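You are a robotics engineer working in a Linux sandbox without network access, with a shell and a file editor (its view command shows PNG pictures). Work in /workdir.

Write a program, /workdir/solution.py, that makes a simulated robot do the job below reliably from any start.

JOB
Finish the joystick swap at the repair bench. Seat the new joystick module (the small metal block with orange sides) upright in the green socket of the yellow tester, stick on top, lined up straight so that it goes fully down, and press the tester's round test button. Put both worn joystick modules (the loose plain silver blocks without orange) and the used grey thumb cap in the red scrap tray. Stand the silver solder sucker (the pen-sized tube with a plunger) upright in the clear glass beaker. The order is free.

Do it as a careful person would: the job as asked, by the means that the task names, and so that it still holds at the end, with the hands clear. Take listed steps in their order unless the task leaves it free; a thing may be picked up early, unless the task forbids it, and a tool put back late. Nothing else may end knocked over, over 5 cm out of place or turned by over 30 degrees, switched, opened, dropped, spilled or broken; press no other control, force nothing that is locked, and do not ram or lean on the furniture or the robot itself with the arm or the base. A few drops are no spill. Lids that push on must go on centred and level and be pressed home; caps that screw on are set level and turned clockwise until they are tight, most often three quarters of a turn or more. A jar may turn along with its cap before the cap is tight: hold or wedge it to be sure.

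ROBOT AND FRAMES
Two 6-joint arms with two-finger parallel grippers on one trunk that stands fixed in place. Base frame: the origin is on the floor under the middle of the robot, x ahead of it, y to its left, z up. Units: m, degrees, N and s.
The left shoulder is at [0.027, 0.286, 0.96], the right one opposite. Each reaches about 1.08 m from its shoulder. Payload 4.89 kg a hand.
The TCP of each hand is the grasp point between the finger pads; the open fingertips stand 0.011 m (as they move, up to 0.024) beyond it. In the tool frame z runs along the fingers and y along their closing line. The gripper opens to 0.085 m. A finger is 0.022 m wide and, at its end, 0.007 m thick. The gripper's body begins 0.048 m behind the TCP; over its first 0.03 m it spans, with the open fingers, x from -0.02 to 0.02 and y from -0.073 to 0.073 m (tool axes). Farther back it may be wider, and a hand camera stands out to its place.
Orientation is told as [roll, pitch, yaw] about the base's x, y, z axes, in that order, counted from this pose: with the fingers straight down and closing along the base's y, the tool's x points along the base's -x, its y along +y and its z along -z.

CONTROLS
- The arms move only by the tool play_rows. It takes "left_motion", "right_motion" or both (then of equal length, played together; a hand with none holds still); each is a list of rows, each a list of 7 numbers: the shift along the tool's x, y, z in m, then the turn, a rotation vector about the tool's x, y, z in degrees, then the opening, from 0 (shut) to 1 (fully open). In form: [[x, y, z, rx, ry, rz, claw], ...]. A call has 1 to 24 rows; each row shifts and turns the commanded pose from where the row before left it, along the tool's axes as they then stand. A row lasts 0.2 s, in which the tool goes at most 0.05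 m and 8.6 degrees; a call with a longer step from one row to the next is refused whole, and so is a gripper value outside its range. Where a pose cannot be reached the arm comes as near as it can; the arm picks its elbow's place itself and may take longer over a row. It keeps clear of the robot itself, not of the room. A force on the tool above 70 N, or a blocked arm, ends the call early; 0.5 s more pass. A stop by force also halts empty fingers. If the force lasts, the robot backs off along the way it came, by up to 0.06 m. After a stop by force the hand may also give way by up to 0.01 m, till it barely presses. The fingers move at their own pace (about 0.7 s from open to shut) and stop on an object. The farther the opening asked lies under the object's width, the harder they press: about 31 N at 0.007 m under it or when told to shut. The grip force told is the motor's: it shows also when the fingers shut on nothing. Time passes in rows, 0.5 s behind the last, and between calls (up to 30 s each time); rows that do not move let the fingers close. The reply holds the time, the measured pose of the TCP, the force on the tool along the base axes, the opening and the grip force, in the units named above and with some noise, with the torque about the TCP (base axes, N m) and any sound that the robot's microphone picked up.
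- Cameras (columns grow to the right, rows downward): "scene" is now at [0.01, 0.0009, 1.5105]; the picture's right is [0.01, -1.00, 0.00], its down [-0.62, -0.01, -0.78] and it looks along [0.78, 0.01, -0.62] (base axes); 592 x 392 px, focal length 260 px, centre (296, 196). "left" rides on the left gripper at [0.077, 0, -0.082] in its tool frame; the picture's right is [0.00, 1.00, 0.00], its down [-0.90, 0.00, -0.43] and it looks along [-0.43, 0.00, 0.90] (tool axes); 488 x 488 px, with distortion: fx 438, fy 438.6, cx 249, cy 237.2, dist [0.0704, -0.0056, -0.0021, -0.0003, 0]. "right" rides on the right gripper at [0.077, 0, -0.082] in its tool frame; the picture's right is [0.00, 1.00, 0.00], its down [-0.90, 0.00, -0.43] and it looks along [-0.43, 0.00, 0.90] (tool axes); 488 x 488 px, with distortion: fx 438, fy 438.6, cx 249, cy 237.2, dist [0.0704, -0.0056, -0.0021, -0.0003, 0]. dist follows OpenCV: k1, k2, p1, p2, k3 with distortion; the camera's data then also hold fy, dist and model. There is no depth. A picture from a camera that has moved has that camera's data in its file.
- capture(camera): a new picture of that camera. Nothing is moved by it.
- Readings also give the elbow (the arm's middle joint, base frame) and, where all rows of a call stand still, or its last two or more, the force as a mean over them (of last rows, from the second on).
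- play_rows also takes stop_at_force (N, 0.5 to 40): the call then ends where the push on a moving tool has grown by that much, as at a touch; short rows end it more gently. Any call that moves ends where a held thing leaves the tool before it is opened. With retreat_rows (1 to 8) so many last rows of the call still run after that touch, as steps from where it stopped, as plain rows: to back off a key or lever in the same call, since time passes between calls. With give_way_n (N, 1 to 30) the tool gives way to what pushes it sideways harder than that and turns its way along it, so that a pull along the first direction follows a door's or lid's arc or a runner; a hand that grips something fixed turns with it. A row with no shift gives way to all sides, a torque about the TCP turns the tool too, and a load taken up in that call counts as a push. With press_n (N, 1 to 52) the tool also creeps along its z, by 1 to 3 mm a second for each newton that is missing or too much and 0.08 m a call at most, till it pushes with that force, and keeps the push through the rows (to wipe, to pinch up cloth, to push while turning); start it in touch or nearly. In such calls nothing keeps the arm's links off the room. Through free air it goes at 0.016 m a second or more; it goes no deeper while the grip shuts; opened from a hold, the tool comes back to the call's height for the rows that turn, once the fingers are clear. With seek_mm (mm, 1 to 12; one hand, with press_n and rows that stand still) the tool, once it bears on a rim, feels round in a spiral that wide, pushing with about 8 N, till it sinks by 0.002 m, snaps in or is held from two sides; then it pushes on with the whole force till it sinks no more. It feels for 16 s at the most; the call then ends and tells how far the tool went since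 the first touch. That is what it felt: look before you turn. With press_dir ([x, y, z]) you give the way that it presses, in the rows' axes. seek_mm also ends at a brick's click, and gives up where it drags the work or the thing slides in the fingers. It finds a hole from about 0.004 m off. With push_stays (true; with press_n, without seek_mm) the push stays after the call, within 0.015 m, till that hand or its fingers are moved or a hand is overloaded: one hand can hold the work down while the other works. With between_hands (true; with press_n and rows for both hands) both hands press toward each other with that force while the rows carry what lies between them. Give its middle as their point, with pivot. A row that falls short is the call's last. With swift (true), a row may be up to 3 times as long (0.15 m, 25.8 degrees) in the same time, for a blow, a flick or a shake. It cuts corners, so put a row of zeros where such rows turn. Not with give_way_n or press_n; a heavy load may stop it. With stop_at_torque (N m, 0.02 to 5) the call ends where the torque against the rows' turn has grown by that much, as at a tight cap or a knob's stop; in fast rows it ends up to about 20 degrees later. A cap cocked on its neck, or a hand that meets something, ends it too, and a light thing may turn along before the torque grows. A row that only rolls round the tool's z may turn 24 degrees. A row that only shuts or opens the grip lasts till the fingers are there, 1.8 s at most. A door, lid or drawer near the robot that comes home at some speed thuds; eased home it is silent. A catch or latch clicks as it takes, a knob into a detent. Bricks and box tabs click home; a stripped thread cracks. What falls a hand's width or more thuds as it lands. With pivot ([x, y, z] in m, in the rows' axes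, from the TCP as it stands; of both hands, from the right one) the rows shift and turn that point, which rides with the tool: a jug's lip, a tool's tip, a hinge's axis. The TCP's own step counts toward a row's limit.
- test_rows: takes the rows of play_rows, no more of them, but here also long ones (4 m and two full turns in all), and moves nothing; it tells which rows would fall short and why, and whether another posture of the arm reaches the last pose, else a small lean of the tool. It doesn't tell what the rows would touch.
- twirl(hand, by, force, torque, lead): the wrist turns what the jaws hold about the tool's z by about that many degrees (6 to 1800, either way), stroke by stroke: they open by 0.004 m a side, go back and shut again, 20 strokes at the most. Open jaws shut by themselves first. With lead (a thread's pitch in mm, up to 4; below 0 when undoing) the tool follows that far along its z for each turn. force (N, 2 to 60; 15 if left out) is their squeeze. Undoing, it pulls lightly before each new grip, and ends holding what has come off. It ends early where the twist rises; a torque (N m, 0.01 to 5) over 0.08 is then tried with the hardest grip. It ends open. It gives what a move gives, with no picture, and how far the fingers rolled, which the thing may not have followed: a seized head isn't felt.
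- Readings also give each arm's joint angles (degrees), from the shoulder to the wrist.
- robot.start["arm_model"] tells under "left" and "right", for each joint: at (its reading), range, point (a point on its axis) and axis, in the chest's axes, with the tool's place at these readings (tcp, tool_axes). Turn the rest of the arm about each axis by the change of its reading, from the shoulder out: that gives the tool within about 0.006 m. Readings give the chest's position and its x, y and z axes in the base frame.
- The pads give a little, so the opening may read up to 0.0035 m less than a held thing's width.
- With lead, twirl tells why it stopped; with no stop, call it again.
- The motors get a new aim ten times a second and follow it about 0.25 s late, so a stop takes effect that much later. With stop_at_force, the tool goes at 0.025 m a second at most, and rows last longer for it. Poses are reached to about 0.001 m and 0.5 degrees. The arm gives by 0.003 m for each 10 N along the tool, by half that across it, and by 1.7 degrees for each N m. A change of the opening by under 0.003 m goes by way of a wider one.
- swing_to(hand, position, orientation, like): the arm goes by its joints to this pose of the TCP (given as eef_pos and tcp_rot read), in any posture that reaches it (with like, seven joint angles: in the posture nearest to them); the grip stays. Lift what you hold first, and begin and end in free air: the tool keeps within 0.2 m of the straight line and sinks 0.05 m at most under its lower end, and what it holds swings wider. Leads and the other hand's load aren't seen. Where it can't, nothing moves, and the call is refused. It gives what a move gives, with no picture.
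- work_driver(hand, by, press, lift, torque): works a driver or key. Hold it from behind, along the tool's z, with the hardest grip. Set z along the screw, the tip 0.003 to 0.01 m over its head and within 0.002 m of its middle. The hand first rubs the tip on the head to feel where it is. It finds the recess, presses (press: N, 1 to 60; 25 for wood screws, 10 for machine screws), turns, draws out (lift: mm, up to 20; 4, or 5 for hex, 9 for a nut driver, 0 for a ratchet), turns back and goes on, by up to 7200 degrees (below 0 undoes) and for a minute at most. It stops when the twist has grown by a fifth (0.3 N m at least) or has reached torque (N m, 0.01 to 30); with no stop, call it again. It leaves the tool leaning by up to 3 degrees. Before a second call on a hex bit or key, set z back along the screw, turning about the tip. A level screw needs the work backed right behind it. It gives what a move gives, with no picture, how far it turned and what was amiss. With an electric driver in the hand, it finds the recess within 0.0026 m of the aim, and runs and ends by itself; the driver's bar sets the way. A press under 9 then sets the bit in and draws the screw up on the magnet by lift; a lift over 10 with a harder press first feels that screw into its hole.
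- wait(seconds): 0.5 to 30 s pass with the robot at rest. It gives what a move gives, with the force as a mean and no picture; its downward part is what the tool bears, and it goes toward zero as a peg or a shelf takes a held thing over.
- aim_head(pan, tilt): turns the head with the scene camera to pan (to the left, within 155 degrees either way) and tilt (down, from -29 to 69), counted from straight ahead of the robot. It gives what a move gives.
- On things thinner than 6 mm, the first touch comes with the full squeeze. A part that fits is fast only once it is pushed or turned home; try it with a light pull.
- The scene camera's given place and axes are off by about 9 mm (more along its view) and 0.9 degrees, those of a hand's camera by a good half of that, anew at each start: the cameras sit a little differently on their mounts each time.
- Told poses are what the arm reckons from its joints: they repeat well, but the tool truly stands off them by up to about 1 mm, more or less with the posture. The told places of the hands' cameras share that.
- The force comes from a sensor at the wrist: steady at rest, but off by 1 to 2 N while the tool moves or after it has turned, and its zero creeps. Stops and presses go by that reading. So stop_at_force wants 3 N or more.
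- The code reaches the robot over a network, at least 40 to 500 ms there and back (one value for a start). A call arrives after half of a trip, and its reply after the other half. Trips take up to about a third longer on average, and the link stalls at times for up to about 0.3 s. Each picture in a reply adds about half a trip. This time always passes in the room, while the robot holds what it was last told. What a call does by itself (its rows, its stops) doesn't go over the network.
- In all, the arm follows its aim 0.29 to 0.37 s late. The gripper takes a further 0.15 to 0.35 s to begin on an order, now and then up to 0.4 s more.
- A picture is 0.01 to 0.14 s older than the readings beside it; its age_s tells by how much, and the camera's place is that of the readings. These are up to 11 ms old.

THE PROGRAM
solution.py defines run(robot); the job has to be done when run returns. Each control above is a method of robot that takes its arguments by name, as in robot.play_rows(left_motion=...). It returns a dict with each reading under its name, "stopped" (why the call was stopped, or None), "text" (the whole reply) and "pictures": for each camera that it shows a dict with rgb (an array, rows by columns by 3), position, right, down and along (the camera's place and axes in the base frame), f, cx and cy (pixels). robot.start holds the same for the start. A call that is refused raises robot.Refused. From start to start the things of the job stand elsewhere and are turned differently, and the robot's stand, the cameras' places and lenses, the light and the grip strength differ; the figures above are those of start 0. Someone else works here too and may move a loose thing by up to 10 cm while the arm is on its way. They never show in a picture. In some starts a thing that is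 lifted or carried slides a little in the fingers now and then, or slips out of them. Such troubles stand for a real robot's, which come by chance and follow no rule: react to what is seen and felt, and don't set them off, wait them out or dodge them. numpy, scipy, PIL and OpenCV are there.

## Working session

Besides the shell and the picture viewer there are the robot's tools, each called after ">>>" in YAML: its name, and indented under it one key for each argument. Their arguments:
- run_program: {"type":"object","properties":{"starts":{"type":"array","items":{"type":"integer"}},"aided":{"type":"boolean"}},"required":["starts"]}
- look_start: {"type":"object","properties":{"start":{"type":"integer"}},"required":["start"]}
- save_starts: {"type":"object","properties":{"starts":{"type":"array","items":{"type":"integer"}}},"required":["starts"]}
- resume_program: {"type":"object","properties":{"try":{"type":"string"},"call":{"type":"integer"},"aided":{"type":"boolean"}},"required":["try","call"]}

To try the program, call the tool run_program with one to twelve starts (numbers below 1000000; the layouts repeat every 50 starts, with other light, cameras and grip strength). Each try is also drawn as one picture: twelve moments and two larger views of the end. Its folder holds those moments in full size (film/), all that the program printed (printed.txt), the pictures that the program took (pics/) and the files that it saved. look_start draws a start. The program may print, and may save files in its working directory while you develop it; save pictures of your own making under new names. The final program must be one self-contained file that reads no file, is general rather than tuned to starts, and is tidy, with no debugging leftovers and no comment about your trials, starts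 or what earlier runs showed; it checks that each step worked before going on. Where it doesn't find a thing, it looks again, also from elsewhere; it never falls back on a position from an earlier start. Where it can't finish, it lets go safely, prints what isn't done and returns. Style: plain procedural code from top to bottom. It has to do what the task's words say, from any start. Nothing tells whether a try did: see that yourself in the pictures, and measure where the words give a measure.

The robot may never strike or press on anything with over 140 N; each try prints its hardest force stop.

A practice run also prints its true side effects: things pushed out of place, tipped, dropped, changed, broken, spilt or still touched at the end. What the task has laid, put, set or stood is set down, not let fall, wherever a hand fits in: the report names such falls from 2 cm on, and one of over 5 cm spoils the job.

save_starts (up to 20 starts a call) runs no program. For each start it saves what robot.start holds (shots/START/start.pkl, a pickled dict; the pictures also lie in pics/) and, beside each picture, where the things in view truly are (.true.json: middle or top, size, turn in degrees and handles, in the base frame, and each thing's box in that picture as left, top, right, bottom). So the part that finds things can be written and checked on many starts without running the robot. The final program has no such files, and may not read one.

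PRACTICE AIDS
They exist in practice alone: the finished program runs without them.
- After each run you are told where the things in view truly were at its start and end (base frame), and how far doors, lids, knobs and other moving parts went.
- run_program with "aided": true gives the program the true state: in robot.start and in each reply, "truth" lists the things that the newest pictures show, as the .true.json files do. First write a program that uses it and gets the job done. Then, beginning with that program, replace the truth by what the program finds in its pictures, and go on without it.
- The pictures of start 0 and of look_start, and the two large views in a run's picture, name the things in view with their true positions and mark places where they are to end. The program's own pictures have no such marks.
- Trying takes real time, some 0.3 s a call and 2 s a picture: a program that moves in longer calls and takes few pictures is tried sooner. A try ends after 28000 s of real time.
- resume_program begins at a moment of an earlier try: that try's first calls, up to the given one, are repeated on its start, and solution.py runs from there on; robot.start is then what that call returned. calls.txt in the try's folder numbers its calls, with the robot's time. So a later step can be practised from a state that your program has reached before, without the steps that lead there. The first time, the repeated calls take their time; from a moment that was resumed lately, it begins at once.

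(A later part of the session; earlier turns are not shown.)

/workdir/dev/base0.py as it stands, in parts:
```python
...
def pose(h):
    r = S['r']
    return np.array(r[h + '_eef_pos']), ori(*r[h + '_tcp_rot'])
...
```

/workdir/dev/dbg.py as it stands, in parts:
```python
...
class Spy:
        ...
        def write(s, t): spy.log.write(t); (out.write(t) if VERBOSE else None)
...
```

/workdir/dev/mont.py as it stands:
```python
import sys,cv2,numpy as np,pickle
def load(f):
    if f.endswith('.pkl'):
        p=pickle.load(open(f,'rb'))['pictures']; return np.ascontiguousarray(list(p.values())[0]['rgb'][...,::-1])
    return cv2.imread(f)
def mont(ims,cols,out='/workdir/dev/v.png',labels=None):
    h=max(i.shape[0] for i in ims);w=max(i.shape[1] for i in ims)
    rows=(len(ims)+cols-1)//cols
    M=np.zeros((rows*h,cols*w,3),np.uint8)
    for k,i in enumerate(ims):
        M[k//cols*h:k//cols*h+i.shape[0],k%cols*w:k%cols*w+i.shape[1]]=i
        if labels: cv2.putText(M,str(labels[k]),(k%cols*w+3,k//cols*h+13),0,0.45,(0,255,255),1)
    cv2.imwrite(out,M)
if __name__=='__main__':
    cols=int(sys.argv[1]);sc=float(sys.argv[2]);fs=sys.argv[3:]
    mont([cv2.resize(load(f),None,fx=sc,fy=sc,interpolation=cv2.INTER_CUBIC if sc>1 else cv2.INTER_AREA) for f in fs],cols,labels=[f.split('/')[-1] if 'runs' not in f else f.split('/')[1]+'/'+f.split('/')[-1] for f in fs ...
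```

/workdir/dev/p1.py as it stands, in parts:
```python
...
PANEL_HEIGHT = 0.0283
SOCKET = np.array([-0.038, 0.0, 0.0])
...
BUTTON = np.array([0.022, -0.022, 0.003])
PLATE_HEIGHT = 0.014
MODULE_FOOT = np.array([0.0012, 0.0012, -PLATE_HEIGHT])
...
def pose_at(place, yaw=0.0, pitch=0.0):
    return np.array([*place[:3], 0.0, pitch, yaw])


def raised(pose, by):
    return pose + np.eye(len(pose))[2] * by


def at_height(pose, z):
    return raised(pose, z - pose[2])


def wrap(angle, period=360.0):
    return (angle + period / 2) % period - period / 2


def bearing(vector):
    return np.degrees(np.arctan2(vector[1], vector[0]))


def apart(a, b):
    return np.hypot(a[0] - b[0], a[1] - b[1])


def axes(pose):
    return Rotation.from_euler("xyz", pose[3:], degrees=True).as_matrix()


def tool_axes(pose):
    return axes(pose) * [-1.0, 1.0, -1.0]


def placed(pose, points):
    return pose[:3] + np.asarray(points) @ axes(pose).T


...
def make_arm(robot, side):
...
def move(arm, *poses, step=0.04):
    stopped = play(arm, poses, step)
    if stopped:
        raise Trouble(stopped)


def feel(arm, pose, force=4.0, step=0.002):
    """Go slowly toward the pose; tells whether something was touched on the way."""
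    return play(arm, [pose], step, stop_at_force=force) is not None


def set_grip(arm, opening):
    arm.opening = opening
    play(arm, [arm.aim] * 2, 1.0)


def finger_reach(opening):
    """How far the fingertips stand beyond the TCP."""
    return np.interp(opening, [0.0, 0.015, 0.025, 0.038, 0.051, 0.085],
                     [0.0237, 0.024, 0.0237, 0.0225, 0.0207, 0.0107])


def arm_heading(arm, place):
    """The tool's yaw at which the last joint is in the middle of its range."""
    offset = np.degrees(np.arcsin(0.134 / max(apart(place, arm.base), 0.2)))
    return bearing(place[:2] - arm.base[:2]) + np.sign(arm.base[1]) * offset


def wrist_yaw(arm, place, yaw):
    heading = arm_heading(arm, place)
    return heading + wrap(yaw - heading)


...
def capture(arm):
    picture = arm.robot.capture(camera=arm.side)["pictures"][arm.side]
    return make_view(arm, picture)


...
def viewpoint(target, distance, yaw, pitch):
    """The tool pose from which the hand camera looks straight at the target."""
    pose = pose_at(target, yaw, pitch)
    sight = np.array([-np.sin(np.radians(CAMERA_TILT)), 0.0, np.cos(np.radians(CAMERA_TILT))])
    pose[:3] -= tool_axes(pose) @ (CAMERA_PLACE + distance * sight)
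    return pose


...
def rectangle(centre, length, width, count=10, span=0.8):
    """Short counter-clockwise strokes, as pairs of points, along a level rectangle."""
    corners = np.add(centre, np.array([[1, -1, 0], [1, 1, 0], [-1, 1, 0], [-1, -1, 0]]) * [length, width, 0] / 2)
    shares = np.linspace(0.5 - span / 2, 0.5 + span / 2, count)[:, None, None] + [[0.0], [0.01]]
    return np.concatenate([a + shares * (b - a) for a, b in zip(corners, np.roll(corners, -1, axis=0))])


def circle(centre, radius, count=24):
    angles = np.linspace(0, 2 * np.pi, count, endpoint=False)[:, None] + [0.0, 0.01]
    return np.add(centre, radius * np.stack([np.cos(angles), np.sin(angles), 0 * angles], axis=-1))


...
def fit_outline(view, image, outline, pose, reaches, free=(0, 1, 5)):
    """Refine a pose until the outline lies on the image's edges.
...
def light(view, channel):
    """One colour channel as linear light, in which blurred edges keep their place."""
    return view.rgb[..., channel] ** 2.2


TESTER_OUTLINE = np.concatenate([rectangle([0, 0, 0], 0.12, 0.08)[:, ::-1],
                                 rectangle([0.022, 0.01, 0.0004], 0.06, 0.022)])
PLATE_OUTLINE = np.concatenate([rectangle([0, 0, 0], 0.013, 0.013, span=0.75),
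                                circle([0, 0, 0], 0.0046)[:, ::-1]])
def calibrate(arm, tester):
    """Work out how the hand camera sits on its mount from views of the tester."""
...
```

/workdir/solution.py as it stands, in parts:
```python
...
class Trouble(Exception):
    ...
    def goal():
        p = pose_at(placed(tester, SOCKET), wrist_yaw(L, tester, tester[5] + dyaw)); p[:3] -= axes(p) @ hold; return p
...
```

```bash
cd /workdir; grep -vE "^[0-9]+ " runs/008*/log.txt; tail -8 runs/008*/log.txt | cut -c1-400
```

```text
cal 1.0 [  0.5742   0.1229   0.8816   0.       0.     -90.1263]
cal 1.0 [  0.5746   0.1192   0.882    0.       0.     -89.941 ]
cal 1.0 [  0.5723   0.1231   0.8823   0.       0.     -90.0019]
cal 1.0 [  0.5686   0.1221   0.8825   0.       0.     -89.9274]
cal 1.0 [  0.5676   0.1194   0.8818   0.       0.     -90.0302]
mount [-2.12 -1.32  2.13  2.89 -5.63  3.2   1.25 -0.08  1.   -0.26] 1.0 0.1022339161594377
mod [  0.4991   0.0704   0.865    0.       0.     137.2475] 0.921875
False
mod gripped [  0.4999   0.0715   0.865    0.       0.     136.7879] 0.875 [  0.4986   0.0699   0.8837  -0.1      0.     137.3   ]
6dof (array([  0.4988,   0.0726,   0.863 ,   1.1144,  -1.0066, 137.5533]), np.float64(0.75))
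hold [ 0.0013 -0.0008 -0.0327] 0.5121096644512306
tester [  0.5708   0.1197   0.8793   0.       0.     -90.2262] 0.5875 plate [ 0.0004 -0.0002 -0.0187] 0.8125
OFF (0, 0) seen [-0.33  2.66  9.29] dyaw 0.5 end [-0.34  1.26  6.8 ] [-0.1  0.3  0.5]
tester [  0.5708   0.1197   0.8793   0.       0.     -90.266 ] 0.6375 plate [ 0.0002 -0.0002 -0.0187] 0.859375
OFF (1, 0) seen [-0.3   2.72  9.49] dyaw 0.6 end [-0.19  1.22  6.6 ] [-0.2  0.1  1.1]
tester [  0.5707   0.1196   0.8793   0.       0.     -90.3331] 0.6 plate [ 0.0005 -0.0005 -0.0187] 0.875
OFF (-1, 0) seen [-0.    0.91  9.29] dyaw 0.6 end [-0.26 -0.57  6.9 ] [ 0.1 -0.4  1.4]
tester [  0.5708   0.1195   0.8793   0.       0.     -90.3374] 0.5125 plate [ 0.0004 -0.0005 -0.0187] 0.828125
OFF (0, 1) seen [-1.15  1.98  9.39] dyaw 0.5 end [-1.37  0.3   6.6 ] [0.  0.1 0.7]
tester [  0.5709   0.1197   0.8793   0.       0.     -90.3338] 0.625 plate [ 0.0005 -0.0003 -0.0187] 0.859375
OFF (0, -1) seen [1.04 2.1  9.39] dyaw 0.7 end [0.92 0.48 6.7 ] [-0.1 -0.2  0.7]
tester [  0.5708   0.1197   0.8793   0.       0.     -90.3238] 0.6125 plate [ 0.0002 -0.0003 -0.0187] 0.84375
OFF (2, 0) seen [-0.17  4.02 10.19] dyaw 0.8 end [-0.1   2.71  6.5 ] [ 0.  -0.3  0.8]
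tester [  0.5707   0.1197   0.8793   0.       0.     -90.3646] 0.5875 plate [ 0.0003 -0.0008 -0.0187] 0.875
OFF (-2, 0) seen [ 0.09 -0.34  9.79] dyaw 0.6 end [-0.09 -1.89 -0.2 ] [-0.4 -0.3  2.2]
tester [  0.5709   0.1198   0.8793   0.       0.     -90.3718] 0.5 plate [-0.0001 -0.0003 -0.0187] 0.8125
OFF (0, 2) seen [-2.12  1.72  8.39] dyaw 0.7 end [-1.95 -0.08  6.6 ] [-0.3 -0.1  0.7]
tester [  0.5709   0.1194   0.8793   0.       0.     -90.4085] 0.625 plate [ 0.0004 -0.0001 -0.0187] 0.90625
OFF (0, -2) seen [1.05 1.82 9.49] dyaw 0.6 end [0.77 0.18 6.8 ] [ 0.5 -0.4  0.1]
tester [  0.571    0.1196   0.8793   0.       0.     -90.3637] 0.625 plate [ 0.0003 -0.0004 -0.0187] 0.828125
OFF (0, 0) seen [0.12 1.94 9.39] dyaw 0.8 end [0.3  0.54 6.8 ] [-0.7  0.   0.8]
button [ 0.0002  0.0002 -0.0026  0.1     0.     -0.2036] [ 0.5 -0.3  1.9]
63 play_rows 88.8 left 1 {} [0.572, 0.159, 0.9521] [0.1, 0.0, -90.1] F [-0.3, -0.4, -0.2] [0.07, -0.06, 0.0] w 0.0265 0.1 q [13.5, 14.8, 0.0, 102.0, 117.0, 90.0, -76.5] None []
64 capture left []
65 play_rows 90.9 left 2 {} [0.5723, 0.1589, 0.9528] [0.1, 0.0, -90.1] F [-0.1, -0.7, 0.1] [0.11, -0.03, 0.0] w 0.0 25.5 q [13.5, 14.8, 0.0, 101.9, 116.8, 90.0, -76.5] None []
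66 play_rows 92.5 left 4 {} [0.5491, 0.0979, 0.9133] [0.1, 0.0, -90.1] F [-0.4, 0.0, 0.4] [0.01, -0.07, 0.02] w 0.0 25.2 q [20.1, 18.8, 0.0, 103.1, 122.0, 90.1, -69.9] None []
67 play_rows 96.2 left 13 {'stop_at_force': 8} [0.549, 0.0979, 0.9034] [0.1, 0.0, -90.1] F [0.5, -0.3, 1.9] [0.05, 0.04, 0.0] w 0.0 21.5 q [20.2, 19.5, 0.0, 103.8, 123.4, 90.0, -69.9] stopped in row 13 (left hand): the force on the tool changed by as much as was asked; the commanded pose now lies on the row's line, as far along as the tool got ['heard: click', "stopped in row 13 (left hand): the f
button [ 0.0002  0.0002 -0.0026  0.1     0.     -0.2036] [ 0.5 -0.3  1.9]
68 play_rows 98.0 left 5 {} [0.5709, 0.0951, 0.9755] [0.0, 20.0, -90.0] F [0.8, -1.1, 0.1] [0.15, 0.12, 0.03] w 0.0848 0.0 q [26.7, 23.7, 0.0, 85.6, 100.1, 107.8, -61.8] None []
69 capture left []
```

```bash
cd /workdir/dev; cat > lv.py <<'E'
import pickle, glob, sys, cv2, numpy as np
from types import SimpleNamespace
from mont import mont
def lv(f):
    d = pickle.load(open(f, 'rb')); v = SimpleNamespace(**d); v.arm = SimpleNamespace(**d['arm']); v.u8 = d['rgb']; v.rgb = d['rgb'].astype(np.float32) / 255; v.file = f; v.tag = f.split('/')[-2] + '/' + f.split('/')[-1][:-4]; return v
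def files(run): return sorted(glob.glob(f'/workdir/runs/{int(run):03d}_*/v*.pkl'))
def views(run): return [lv(f) for f in files(run)]
def view(run, n): return lv(glob.glob(f'/workdir/runs/{int(run):03d}_*/v{int(n):03d}.pkl')[0])
def bgr(a): return np.ascontiguousarray((np.clip(a, 0, 1) * 255).astype(np.uint8)[..., ::-1]) if a.ndim == 3 else cv2.cvtColor((np.clip(a, 0, 1) * 255).astype(np.uint8), cv2.COLOR_GRAY2BGR)
def tr(v, name): return [t for t in v.truth if t['name'] == name and 'centre' in t]
if __name__ == '__main__':
    run, cols, sc = sys.argv[1], int(sys.argv[2]), float(sys.argv[3])
    V = [view(run, n) for n in sys.argv[4:]] or views(run)
    mont([cv2.resize(bgr(v.rgb), None, fx=sc, fy=sc, interpolation=cv2.INTER_CUBIC if sc > 1 else cv2.INTER_AREA) for v in V], cols, labels=[v.tag[-4:] + ' ' + '<'.join(v.stack[:3]) for v in V])
E
python3 - <<'E'
from lv import *
V=views(8); print([v.tag[-3:] for v in V])
mont([cv2.resize(bgr(V[k].rgb)[200:488,100:400],None,fx=2,fy=2,interpolation=cv2.INTER_CUBIC) for k in (5,6,7,13,-2)]+[cv2.resize(bgr(V[-1].rgb),(576,576))],3)
E
sed -n 18,34p ../runs/008*/log.txt | cut -c1-230
```

```text
['003', '005', '007', '009', '011', '013', '017', '022', '026', '030', '034', '038', '042', '046', '050', '054', '058', '064', '069']
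12 play_rows 19.7 left 5 {} [0.4968, 0.0698, 0.9086] [-0.1, 0.0, 136.8] F [-3.5, 3.5, 4.3] [-0.52, -0.39, -0.02] w 0.0259 0.1 q [24.9, 16.1, 0.0, 107.7, 123.8, 90.1, 161.7] None []
13 capture left []
mod [  0.4991   0.0704   0.865    0.       0.     137.2475] 0.921875
14 play_rows 21.0 left 1 {} [0.4984, 0.0699, 0.896] [-0.1, 0.0, 137.3] F [-3.3, 3.7, 3.7] [-0.55, -0.36, -0.01] w 0.0259 0.1 q [24.8, 17.2, 0.0, 108.3, 125.6, 90.1, 162.1] None []
15 play_rows 23.3 left 7 {'stop_at_force': 4.0} [0.4986, 0.0699, 0.8837] [-0.1, 0.0, 137.3] F [0.0, 0.3, 0.3] [-0.03, 0.01, -0.01] w 0.0259 0.2 q [24.8, 18.3, 0.0, 109.1, 127.4, 90.1, 162.1] None []
False
16 play_rows 24.9 left 2 {} [0.4986, 0.0699, 0.8837] [-0.1, 0.0, 137.3] F [-0.2, 0.2, 0.5] [-0.03, -0.01, -0.01] w 0.0157 30.6 q [24.8, 18.3, 0.0, 109.1, 127.4, 90.1, 162.1] None []
17 capture left []
mod gripped [  0.4999   0.0715   0.865    0.       0.     136.7879] 0.875 [  0.4986   0.0699   0.8837  -0.1      0.     137.3   ]
6dof (array([  0.4988,   0.0726,   0.863 ,   1.1144,  -1.0066, 137.5533]), np.float64(0.75))
hold [ 0.0013 -0.0008 -0.0327] 0.5121096644512306
18 play_rows 26.7 left 3 {} [0.4984, 0.0702, 0.9438] [-0.1, 0.0, 137.3] F [-0.3, -0.1, -0.2] [0.03, -0.03, -0.03] w 0.0157 30.9 q [24.8, 13.6, 0.0, 104.9, 118.6, 90.1, 162.1] None []
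19 play_rows 32.4 left 24 {} [0.5597, 0.1437, 0.9436] [0.0, -0.3, -50.5] F [5.2, -5.6, -4.9] [0.79, 0.59, 0.05] w 0.0157 31.3 q [15.3, 14.8, 0.0, 103.5, 118.6, 89.9, -35.2] None []
20 play_rows 34.4 left 6 {} [0.572, 0.1596, 0.9241] [0.1, 0.0, -89.7] F [6.4, -7.0, -6.0] [1.02, 0.73, 0.06] w 0.0157 30.7 q [13.5, 16.6, 0.0, 104.3, 121.0, 90.0, -76.3] None []
21 play_rows 35.5 left 1 {} [0.5726, 0.1596, 0.9213] [0.1, 0.0, -89.7] F [6.2, -6.9, -5.8] [1.0, 0.71, 0.06] w 0.0157 31.2 q [13.5, 16.9, 0.0, 104.3, 121.4, 90.0, -76.2] None []
22 capture left []
tester [  0.5708   0.1197   0.8793   0.       0.     -90.2262] 0.5875 plate [ 0.0004 -0.0002 -0.0187] 0.8125
```

View /workdir/dev/v.png

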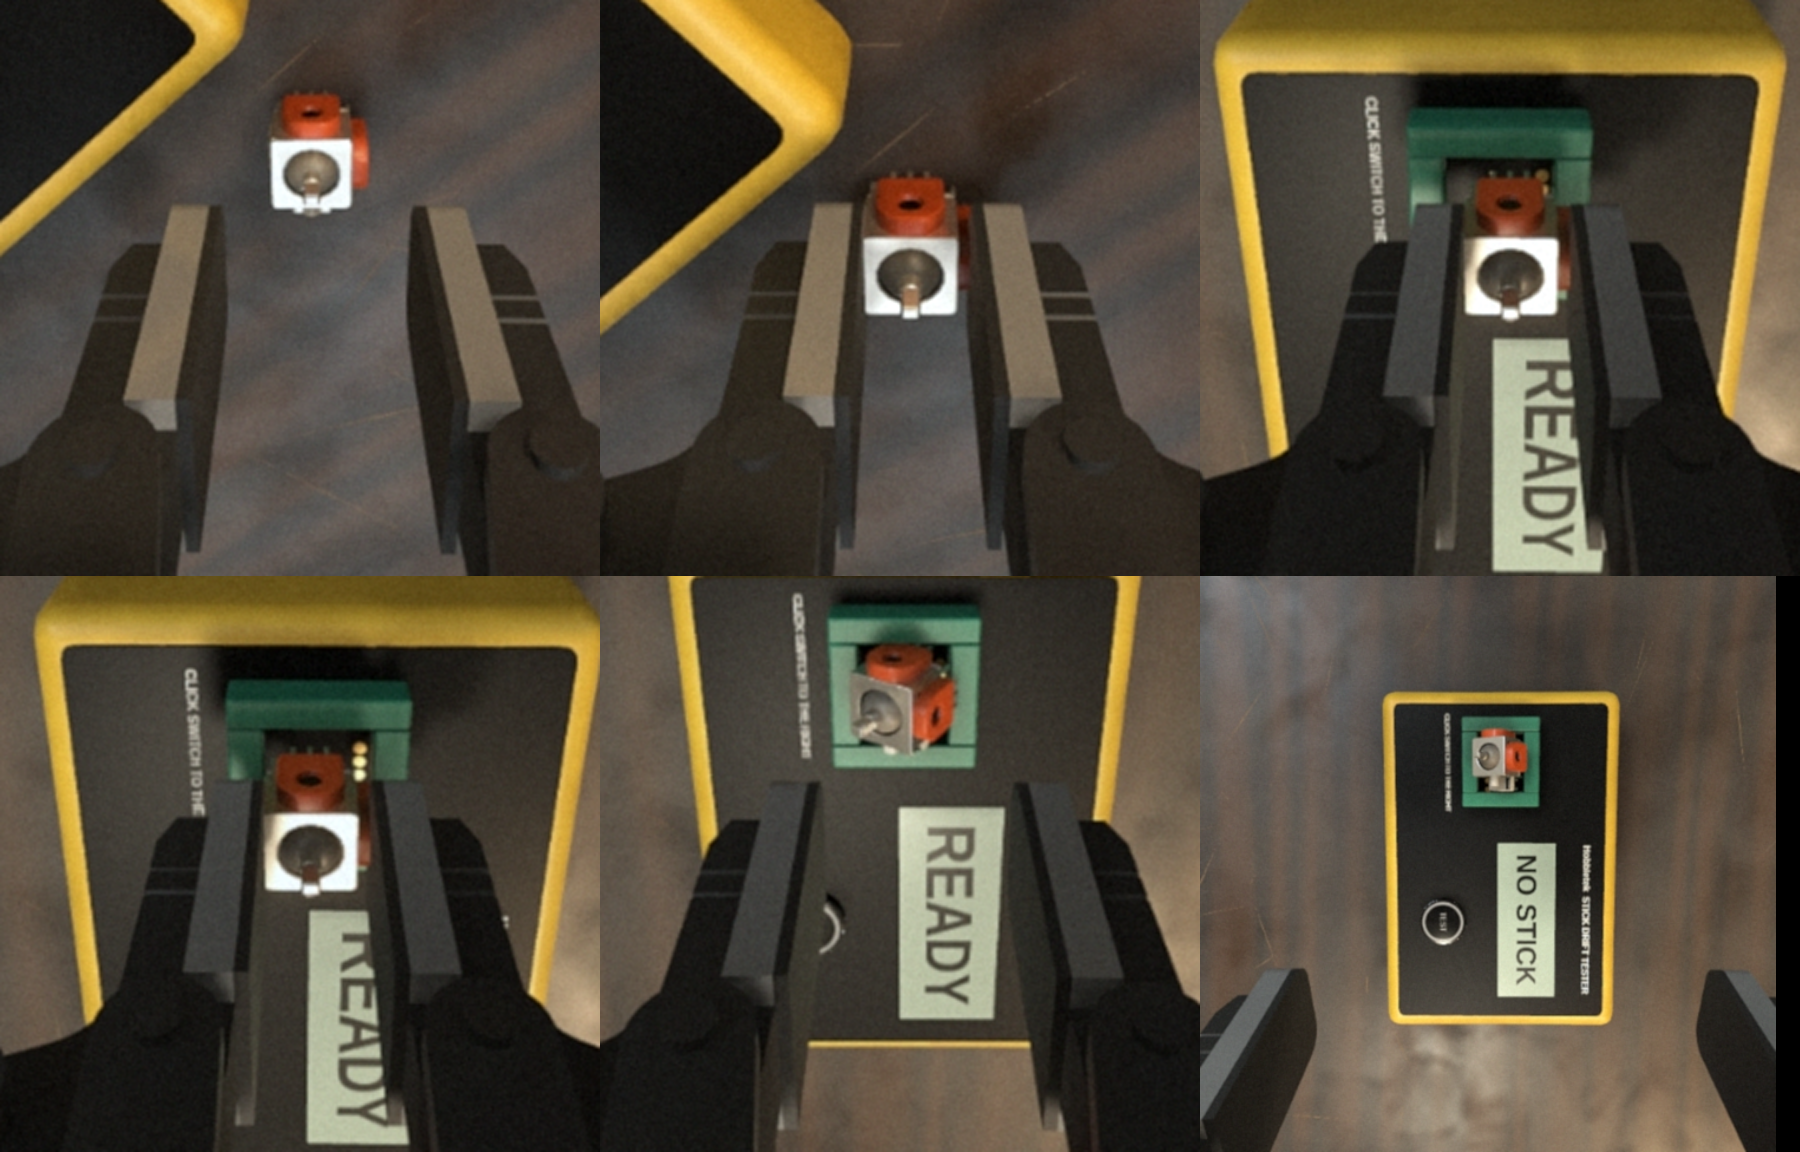

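```bash
cd /workdir/dev; cat > e2.py <<'E'

KNOWN = {}
def tr(robot, name):
    return [t for t in robot.truth if t['name'] == name and 'centre' in t]
def note(robot):
    for n in ['new joystick module', 'used thumb cap', 'solder sucker', 'water beaker', 'scrap tray', 'stick drift tester', 'worn joystick module']:
        for t in tr(robot, n):
            k = n + (str(t['size'][0]) if 'worn' in n else '')
            p = pose_at(t['centre'], t['yaw']); p[3] = t['tilt']
            if k in KNOWN and np.linalg.norm(KNOWN[k][:3] - p[:3]) > 0.003: print('CHANGED', k, KNOWN[k], p)
            KNOWN[k] = p
def get(k):
    p = KNOWN[k].copy(); p[3] = 0; return p
def snap(arm):
    v = capture(arm); note(arm.robot); return v

def clearances(pose, opening, points):
    local = (points - pose[:3]) @ tool_axes(pose)
    local[:, 2] = finger_reach(opening) - local[:, 2]
    half = opening / 2
    parts = np.array([[-0.011, 0.011, half + 0.0075, 0.0], [-0.011, 0.011, half + 0.013, 0.008], [-0.014, 0.014, half + 0.028, 0.035],
                      [-0.02, 0.02, half + 0.042, 0.048], [-0.02, 0.02, 0.071, 0.068], [-0.06, 0.102, 0.025, 0.098], [-0.045, 0.045, 0.045, 0.115]])
    x, y, z = local.T[:, :, None]
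    return np.max([parts[:, 0] - x, x - parts[:, 1], np.abs(y) - parts[:, 2], parts[:, 3] - z], axis=0).min(axis=1)
def obstacles(skip):
    P = [placed(at_height(get('stick drift tester'), 0.879), rectangle([0, 0, 0], .13, .09, 20, 1)[:, 0]),
         placed(at_height(get('scrap tray'), 0.884), rectangle([0, 0, 0], .102, .094, 20, 1)[:, 0]),
         placed(at_height(get('water beaker'), 0.945), circle([0, 0, 0], .038)[:, 0])]
    for k in KNOWN:
        if k != skip and ('module' in k or 'cap' in k): P.append(placed(get(k), circle([0, 0, 0.008], .012, 12)[:, 0]))
    return np.concatenate(P)
def best(arm, cands, opening, skip):
    ob = obstacles(skip)
    sc = [min(0.012, clearances(c, opening, ob).min()) - 1e-5 * abs(c[5] - arm_heading(arm, c)) for c in cands]
    print('clearance', max(sc)); return cands[int(np.argmax(sc))]
def travel(arm, goal, z=1.0):
    move(arm, at_height(arm.aim, max(z, arm.aim[2])), at_height(goal, max(z, goal[2])), goal)
def scrap(R, k, slot):
    for i in range(3):
        p = get(k); tip = {'used thumb cap': 0.859, 'worn joystick module0.019': 0.853, 'worn joystick module0.021': p[2] + 0.001}[k]
        op = 0.034 if 'cap' in k or '19' in k else 0.028
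        yaws = range(0, 360, 15) if 'cap' in k else [p[5] + 90, p[5] - 90] if '19' in k else [p[5] + 180]
        g = best(R, [pose_at([p[0], p[1], tip + finger_reach(0.017)], wrist_yaw(R, p, y)) for y in yaws], op, k)
        R.opening = op
        travel(R, raised(g, 0.05), 1.0 if p[0] < 0.8 else 0.985); snap(R)
        if apart(get(k), p) < 0.003: break
    move(R, raised(g, 0.02)); print('touched', feel(R, g)); set_grip(R, 0); print(k, 'width', R.width)
    move(R, raised(g, 0.07), step=0.02); snap(R)
    for i in range(3):
        t = get('scrap tray'); q = placed(t, [slot * 0.027, 0, 0]); q[2] = g[2] - (0.005 if '21' in k else 0) + 0.002
        d = best(R, [pose_at(q, wrist_yaw(R, q, t[5] + y)) for y in (0, 180)], op, k)
        if R.aim[0] > 0.8: move(R, R.aim + [-0.05, -0.02, 0.03, 0, 0, 0])
        travel(R, raised(d, 0.06)); snap(R)
        if apart(get('scrap tray'), t) < 0.003: break
    move(R, raised(d, 0.012)); print('set down', feel(R, raised(d, -0.006), 3), R.pose[2] - d[2], R.width)
    set_grip(R, op); move(R, raised(d, 0.08)); snap(R)

def seat(L, tester):
    for i in range(3):
        m = get('new joystick module')
        mod = at_height(m, tester[2] - PANEL_HEIGHT + PLATE_HEIGHT); mod[:2] = placed(mod, -MODULE_FOOT)[:2]
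        grips = lambda: [pose_at(placed(mod, [0, 0.0012, -0.0055 + finger_reach(0.016)]), wrist_yaw(L, mod, mod[5] + a)) for a in (0, 180)]
        g = best(L, grips(), 0.026, 'new joystick module')
        L.opening = 0.026
        travel(L, raised(g, 0.035)); v = snap(L)
        if apart(get('new joystick module'), m) < 0.003: break
    mod, sh, _ = fit_outline(v, light(v, 2), PLATE_OUTLINE, mod, (8, 5, 3)); print('mod', mod, sh)
    g = best(L, grips(), 0.026, 'new joystick module')
    move(L, raised(g, 0.012)); print(feel(L, g)); set_grip(L, 0)
    plate = axes(L.pose).T @ (mod[:3] - L.pose[:3]); dyaw = L.pose[5] - mod[5]
    p = pose_at(placed(tester, SOCKET - MODULE_FOOT), wrist_yaw(L, tester, tester[5] + dyaw)); p[:3] -= axes(p) @ plate
    travel(L, raised(p, 0.010))
    for i in range(5):
        v = snap(L); tester, sh, _ = fit_outline(v, light(v, 1), TESTER_OUTLINE, tester, (6, 3))
        m2, sh2, _ = fit_outline(v, light(v, 2), PLATE_OUTLINE, pose_at(placed(L.pose, plate), L.pose[5] - dyaw), (8, 5, 3))
        print('plate', plate, '6dof', fit_outline(v, light(v, 2), PLATE_OUTLINE, m2, (3, 2), range(6))[0] - m2)
        plate = axes(L.pose).T @ (m2[:3] - L.pose[:3])
        e = placed(tester, SOCKET) - placed(m2, MODULE_FOOT); e[2] = 0
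        print('tester', sh, 'plate', plate, sh2, 'e', e * 1000, 'dyaw', wrap(m2[5] - tester[5]))
        p0 = L.pose.copy()
        move(L, L.aim + [*e, 0, 0, 0])
        feel(L, at_height(L.aim, p[2] - 0.003), force=4, step=0.001)
        print('INSERT left', (e - (L.pose - p0)[:3]) * 1000, 'z', (L.pose[2] - p[2]) * 1000)
        if L.pose[2] - p[2] < 0.002: break
        move(L, at_height(L.aim, p[2] + 0.01))
    set_grip(L, 0.026); move(L, raised(L.aim, 0.04)); snap(L)
    set_grip(L, 0)
    b = best(L, [pose_at(raised(placed(tester, BUTTON), finger_reach(0)), wrist_yaw(L, tester, y)) for y in range(0, 360, 30)], 0, None)
    travel(L, raised(b, 0.006))
    feel(L, raised(b, -0.006), force=8, step=0.001); print('button', L.pose - b, L.force)
    move(L, raised(b, 0.06)); L.opening = 0.085
    travel(L, viewpoint(tester, 0.24, L.aim[5], 20)); snap(L)

def sucker(R, L):
    for i in range(3):
        s = get('solder sucker'); s[5] = wrap(s[5] + 90)
        g = pose_at(placed(s, [-0.063, 0, 0]), s[5]); g[2] += finger_reach(0.02) - 0.005
        R.opening = 0.027
        travel(R, raised(g, 0.07)); snap(R)
        if apart(get('solder sucker'), s) < 0.003: break
    move(R, raised(g, 0.02)); print('touched', feel(R, g), R.pose - g); set_grip(R, 0); print('width', R.width, R.force, R.torque)
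    tip = axes(R.pose).T @ (placed(s, [0.0755, 0, 0]) - R.pose[:3])
    move(R, raised(g, 0.05), step=0.01); print('width', R.width, R.force, R.torque); snap(R)
    b = get('water beaker')
    d = pose_at([b[0], b[1], 0.857], bearing(b[:2] - R.base[:2]) - 60, 85); d[:3] -= axes(d) @ tip
    move(R, at_height(g, 1.0), at_height(g, 1.08) - [0.12, 0, 0, 0, 0, 0], raised(d, 0.12)); snap(R)
    print('width', R.width, R.force, R.torque, R.pose - raised(d, 0.12))
    move(L, viewpoint(at_height(b, 0.95), 0.33, -60, -20)); snap(L)
    move(R, raised(d, 0.02), step=0.02); print('set', feel(R, raised(d, -0.01), 3), R.pose - d); snap(L)
    set_grip(R, 0.03); snap(L); set_grip(R, 0.085); snap(L)
    move(R, R.aim - [*(tool_axes(R.aim)[:, 2] * 0.09), 0, 0, 0], step=0.015); snap(R); snap(L)
    print(KNOWN['solder sucker'])

def run(robot):
    L, R = make_arm(robot, 'left'), make_arm(robot, 'right'); note(robot)
    for t in [(0.45, 0.2), (0.85, 0.2)]:
        move(L, viewpoint([*t, 0.85], 0.38, 0, 20 if t[0] < 0.6 else 0)); snap(L)
    move(L, pose_at([0.35, 0.55, 1.2]))
    for t in [(0.85, -0.15), (0.88, 0.0), (0.62, -0.12), (0.45, -0.15), (0.45, 0.05)]:
        move(R, viewpoint([*t, 0.85], 0.38, 0, 20 if t[0] < 0.7 else 0)); snap(R)
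    tester = calibrate(R, at_height(get('stick drift tester'), 0.8783))
    for f, a in [(seat, (R, tester)), (scrap, (R, 'used thumb cap', -1)), (scrap, (R, 'worn joystick module0.019', 1)), (scrap, (R, 'worn joystick module0.021', 0)), (sucker, (R, L))]:
        try: f(*a)
        except Trouble as e:
            print('TROUBLE', e); snap(R); move(R, raised(R.aim, 0.05)); snap(R)
E
cat p1.py e2.py dbg.py > ../solution.py
```

```text
(no output)
```

>>> run_program:
  starts: [1]
  aided: true

```text
start 1: the program ran to its end; ended at 175 s after 107 calls; force stops 0; side effects: none; picture: runs/009_start1/film.png
truly, at the start (base frame, m): new joystick module middle [0.607, 0.051, 0.861], turned -96.0 degrees; tester socket top [0.52, 0.158, 0.878], turned -90.0 degrees; drift tester test button middle [0.498, 0.098, 0.88], slid to -0.0 (shut 0.0, open 0.002); worn joystick module middle [0.862, -0.149, 0.866], turned -114.0 degrees; scrap tray top [0.571, -0.144, 0.852], turned -15.0 degrees; worn joystick module middle [0.668, -0.082, 0.857], turned -90.0 degrees; used thumb cap middle [0.444, 0.168, 0.859], turned -163.0 degrees; solder sucker middle [0.808, -0.183, 0.865], turned -82.0 degrees; water beaker middle [0.396, -0.017, 0.897], turned -150.0 degrees; scrap tray middle [0.571, -0.144, 0.867], turned -15.0 degrees; stick drift tester middle [0.52, 0.12, 0.867], turned -90.0 degrees; solder sucker plunger middle [0.698, -0.199, 0.865], slid to -0.0 (shut 0.0, open 0.036); solder sucker release button middle [0.753, -0.191, 0.876], slid to -0.0 (shut 0.0, open 0.002); joystick carton middle [0.786, -0.137, 0.866], turned -92.0 degrees; tweezers middle [0.691, 0.132, 0.853], turned -90.0 degrees; ring forceps middle [0.811,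 -0.212, 0.857], turned -90.0 degrees
truly, at the end (base frame, m): drift tester test button middle [0.498, 0.098, 0.88], slid to -0.0 (shut 0.0, open 0.002); worn joystick module middle [0.572, -0.143, 0.863], turned 165.0 degrees; scrap tray top [0.571, -0.144, 0.852], turned -15.0 degrees; worn joystick module middle [0.597, -0.151, 0.859], turned -105.0 degrees; used thumb cap middle [0.545, -0.137, 0.861], turned -178.0 degrees; solder sucker middle [0.387, -0.02, 0.921], turned -106.0 degrees; water beaker middle [0.396, -0.017, 0.897], turned -150.0 degrees; solder sucker release button middle [0.37, -0.02, 0.976], slid to -0.0 (shut 0.0, open 0.002); solder sucker plunger middle [0.333, -0.014, 1.019], slid to -0.0 (shut 0.0, open 0.036); scrap tray middle [0.571, -0.144, 0.867], turned -15.0 degrees; stick drift tester middle [0.52, 0.12, 0.867], turned -90.0 degrees; tweezers middle [0.691, 0.132, 0.853], turned -90.0 degrees; tweezers leg middle [0.696, 0.13, 0.853], turned to -0.0 degrees (shut 0.0, open 4.0); pry tool middle [0.716, 0.145, 0.852], turned -94.0 degrees; controller front shell middle [0.789, -0.012, 0.871], turned -90.0 degrees; joystick carton middle [0.786, -0.137, 0.866], turned -92.0 degrees
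truly, parts that move: drift tester test button slides from 0 (shut) to 2 (open) mm: -0 at the start, -0 to 1.4 on the way, -0 at the end; solder sucker plunger slides from 0 (shut) to 36 (open) mm: -0 at the start, -0 to -0 on the way, -0 at the end; solder sucker release button slides from 0 (shut) to 2 (open) mm: -0 at the start, -0 to -0 on the way, -0 at the end; tweezers leg turns from 0 (shut) to 4 (open) degrees: -0 at the start, -0 to -0 on the way, -0 at the end; long jaw clamp screw turns from 0 (shut) to 720 (open) degrees: 1.3 at the start, 1.3 to 1.3 on the way, 1.3 at the end; forceps arm turns from 0 (shut) to 32 (open) degrees: 0 at the start, 0 to 0 on the way, 0 at the end; short jaw clamp screw turns from 0 (shut) to 63 (open) degrees: 1.5 at the start, 1.5 to 1.5 on the way, 1.5 at the end; short holder jaw slides from 0 (shut) to 1 (open) mm: 0 at the start, 0 to 0 on the way, 0 at the end
```

```bash
cd /workdir; grep -vE "^[0-9]+ " runs/009*/log.txt; grep heard runs/009*/log.txt | sed 's/ left.*heard/ heard/;s/ right.*heard/ heard/' | cut -c1-100; cd dev; python3 lv.py 9 7 0.55
```

```text
cal 1.0 [  0.5174   0.1184   0.8764   0.       0.     -90.2872]
cal 1.0 [  0.5188   0.1206   0.8756   0.       0.     -90.2076]
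cal 1.0 [  0.5185   0.1194   0.8755   0.       0.     -90.2285]
cal 1.0 [  0.5198   0.1182   0.8757   0.       0.     -90.1912]
cal 1.0 [  0.5215   0.119    0.8762   0.       0.     -90.2636]
mount [ 0.14  2.15 -1.49 -0.92 -2.28 -6.54 -0.46 -0.49 -0.18  0.11] 1.0 0.1240883803858518
clearance 0.011461214774850206
mod [  0.6055   0.0509   0.8638   0.       0.     -96.1732] 0.875
clearance 0.011462148209315652
False
CHANGED new joystick module [  0.607   0.051   0.861   0.      0.    -96.   ] [  0.521   0.159   0.9     0.      0.    -89.   ]
plate [-0.0002  0.0023 -0.0195] 6dof [ 0.      0.0008 -0.0012  0.2811  2.0603  0.3039]
tester 0.5875 plate [-0.0001  0.001  -0.0195] 0.71875 e [-1.3658 -0.7327  0.    ] dyaw -1.1539202704073546
INSERT left [ 0.1342  0.9673 10.8   ] z -0.19167472101444538
CHANGED new joystick module [  0.521   0.159   0.9     0.      0.    -89.   ] [  0.52    0.157   0.889   0.      0.    -90.   ]
clearance 0.011538679648675707
button [ 0.0003  0.0002 -0.0012  0.     -0.4    -0.1   ] [1.  0.5 2.1]
clearance 0.011541351004700053
touched False
used thumb cap width 0.0172
CHANGED used thumb cap [   0.444    0.168    0.859    0.       0.    -163.   ] [   0.444    0.168    0.93     0.       0.    -163.   ]
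clearance 0.011685279372617858
CHANGED used thumb cap [   0.444    0.168    0.93     0.       0.    -163.   ] [   0.544   -0.138    0.922    0.       0.    -178.   ]
set down True 0.00036000000000002697 0.0172
CHANGED used thumb cap [   0.544   -0.138    0.922    0.       0.    -178.   ] [   0.544   -0.137    0.861    0.       0.    -178.   ]
clearance 0.011820251161515694
touched False
worn joystick module0.019 width 0.0184
CHANGED worn joystick module0.019 [  0.668  -0.082   0.857  90.      0.    -90.   ] [  0.668  -0.082   0.927  90.      0.    -90.   ]
clearance 0.006783497104786425
CHANGED worn joystick module0.019 [  0.668  -0.082   0.927  90.      0.    -90.   ] [   0.597   -0.152    0.919   90.       0.    -105.   ]
set down True 0.000660000000000105 0.0184
CHANGED worn joystick module0.019 [   0.597   -0.152    0.919   90.       0.    -105.   ] [   0.597   -0.151    0.859   90.       0.    -105.   ]
clearance 0.011435706386021004
touched False
worn joystick module0.021 width 0.014
CHANGED worn joystick module0.021 [   0.862   -0.149    0.866  180.       0.    -114.   ] [   0.862   -0.149    0.936  177.       0.    -114.   ]
clearance 0.003625336834324322
CHANGED worn joystick module0.021 [   0.862   -0.149    0.936  177.       0.    -114.   ] [  0.57   -0.143   0.922 177.      0.    165.   ]
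set down True -0.0006399999999999739 0.014
CHANGED worn joystick module0.021 [  0.57   -0.143   0.922 177.      0.    165.   ] [  0.572  -0.143   0.863 180.      0.    165.   ]
touched False [ 0.0002 -0.0002  0.0006  0.3    -0.3    -0.3   ]
width 0.02 [ 1.1 -0.1  0.7] [-0.03  0.16  0.01]
width 0.02 [ 0.1  0.6 -0.4] [-0.09  0.06  0.  ]
CHANGED solder sucker [  0.808  -0.183   0.865   0.      0.    -82.   ] [  0.808  -0.183   0.915   1.      0.    -82.   ]
CHANGED solder sucker [  0.808  -0.183   0.915   1.      0.    -82.   ] [   0.39    -0.017    1.052   85.       0.    -101.   ]
width 0.02 [-1.  -1.1 -0.7] [ 0.04 -0.09 -0.04] [ 0.0005 -0.      0.0001 -1.1    -0.4    -1.0958]
set True [-0.0004  0.0001 -0.0026 -1.3    -0.4    -1.2958]
CHANGED solder sucker [   0.39    -0.017    1.051   85.       0.    -101.   ] [   0.389   -0.017    0.929   85.       0.    -101.   ]
CHANGED solder sucker [   0.389   -0.017    0.929   85.       0.    -101.   ] [   0.387   -0.02     0.921   62.       0.    -106.   ]
[   0.387   -0.02     0.921   62.       0.    -106.   ]
40 play_rows 68.5 heard: click', "stopped in row 13 (right hand): the force on the tool changed by a
```

View /workdir/dev/v.png

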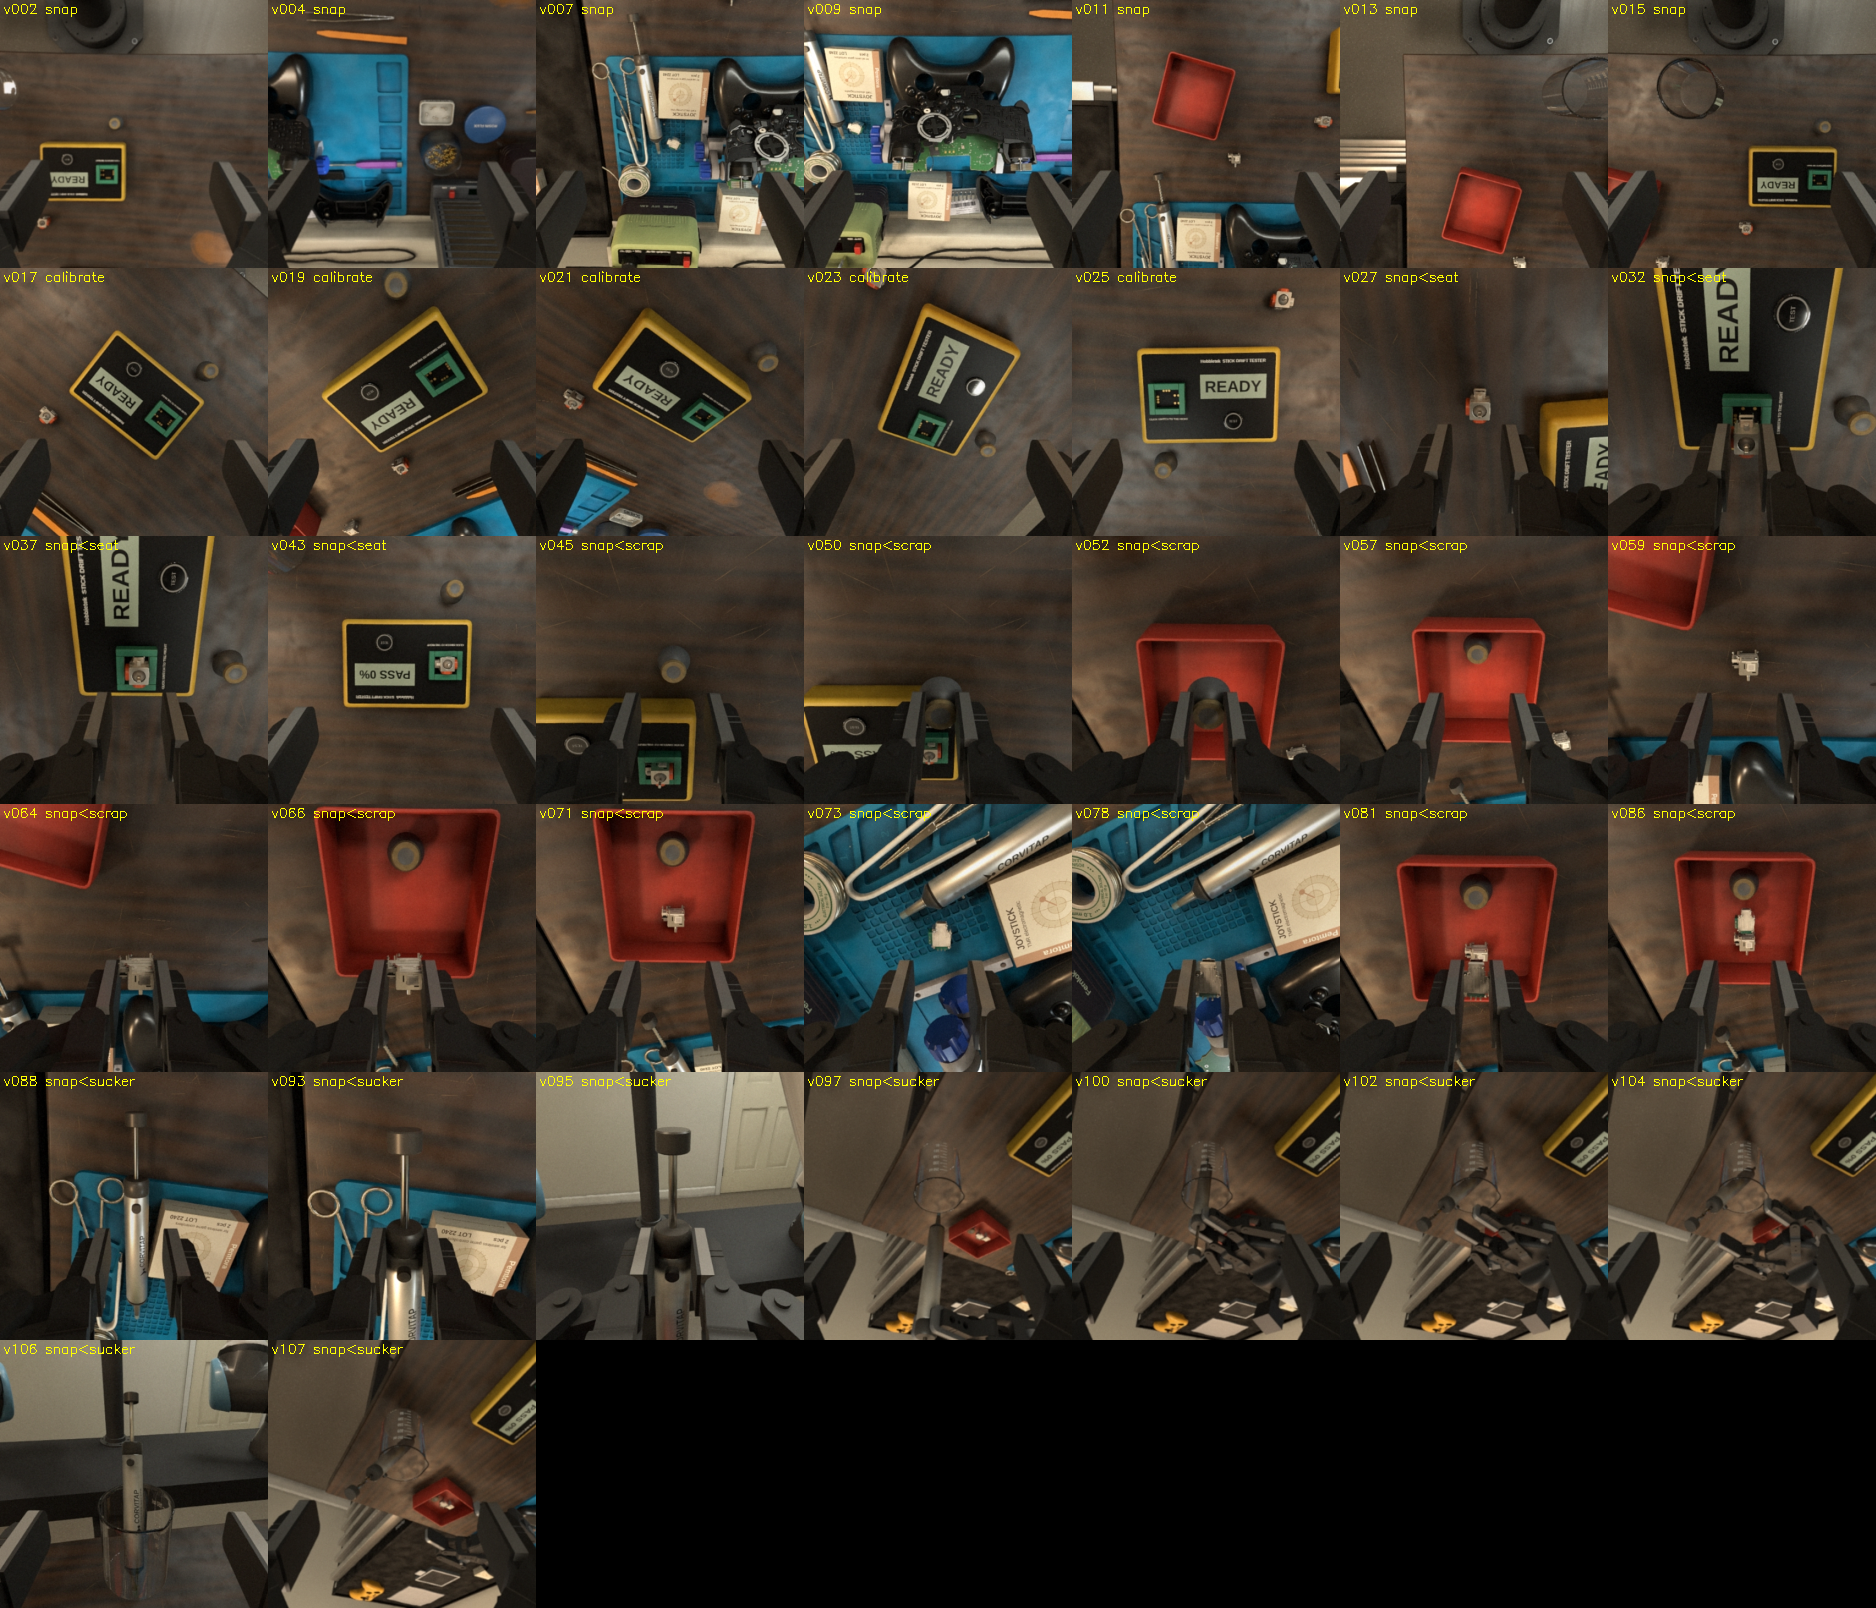

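```bash
cd /workdir/dev; python3 - <<'E'
s=open('e2.py').read()
a=s.index("    b = get('water beaker')\n"); b=s.index("def run(robot)")
s=s[:a]+'''    b = get('water beaker'); b[:3] = placed(b, [0.002, 0, 0])
    def stand(pitch, z):
        d = pose_at([b[0], b[1], z], bearing(b[:2] - R.base[:2]) - 60); d[:3] = placed(d, [0.002, 0, 0]); d[4] = pitch; d[:3] -= axes(d) @ tip; return d
    d = stand(80, 0.855)
    move(R, at_height(g, 1.0), at_height(g, 1.08) - [0.12, 0, 0, 0, 0, 0], raised(d, 0.12)); snap(R)
    move(L, viewpoint(at_height(b, 0.95), 0.33, -60, -20)); snap(L)
    b = get('water beaker'); b[:3] = placed(b, [0.002, 0, 0]); d = stand(80, 0.855)
    move(R, raised(d, 0.12), raised(d, 0.02), step=0.02); print('set', feel(R, raised(d, -0.01), 3), R.pose - d)
    move(R, stand(74.5, 0.855 + R.pose[2] - d[2]), step=0.002); snap(L)
    set_grip(R, 0.024); snap(L); set_grip(R, 0.085)
    move(R, R.aim - [*(tool_axes(R.aim)[:, 2] * 0.09), 0, 0, 0], step=0.015); snap(R)
    R.robot.wait(seconds=15); snap(L)
    print(KNOWN['solder sucker'])

'''+s[b:]
open('e2.py','w').write(s)
E
cat p1.py e2.py dbg.py > ../solution.py
cat > show.sh <<'E'
for r in "$@"; do d=$(ls -d /workdir/runs/$(printf %03d $r)_*); echo "== $d"; grep -vE "^clearance|^cal |^False|^touched False" $d/log.txt | awk '!/^[0-9]+ / || /heard/ || (/stopped/ && !/changed by as much/)' | sed -E 's/ (left|right) [0-9]+ \{.*q \[[^]]*\]//; s/ +/ /g' | cut -c1-220; done
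E
```

```text
(no output)
```

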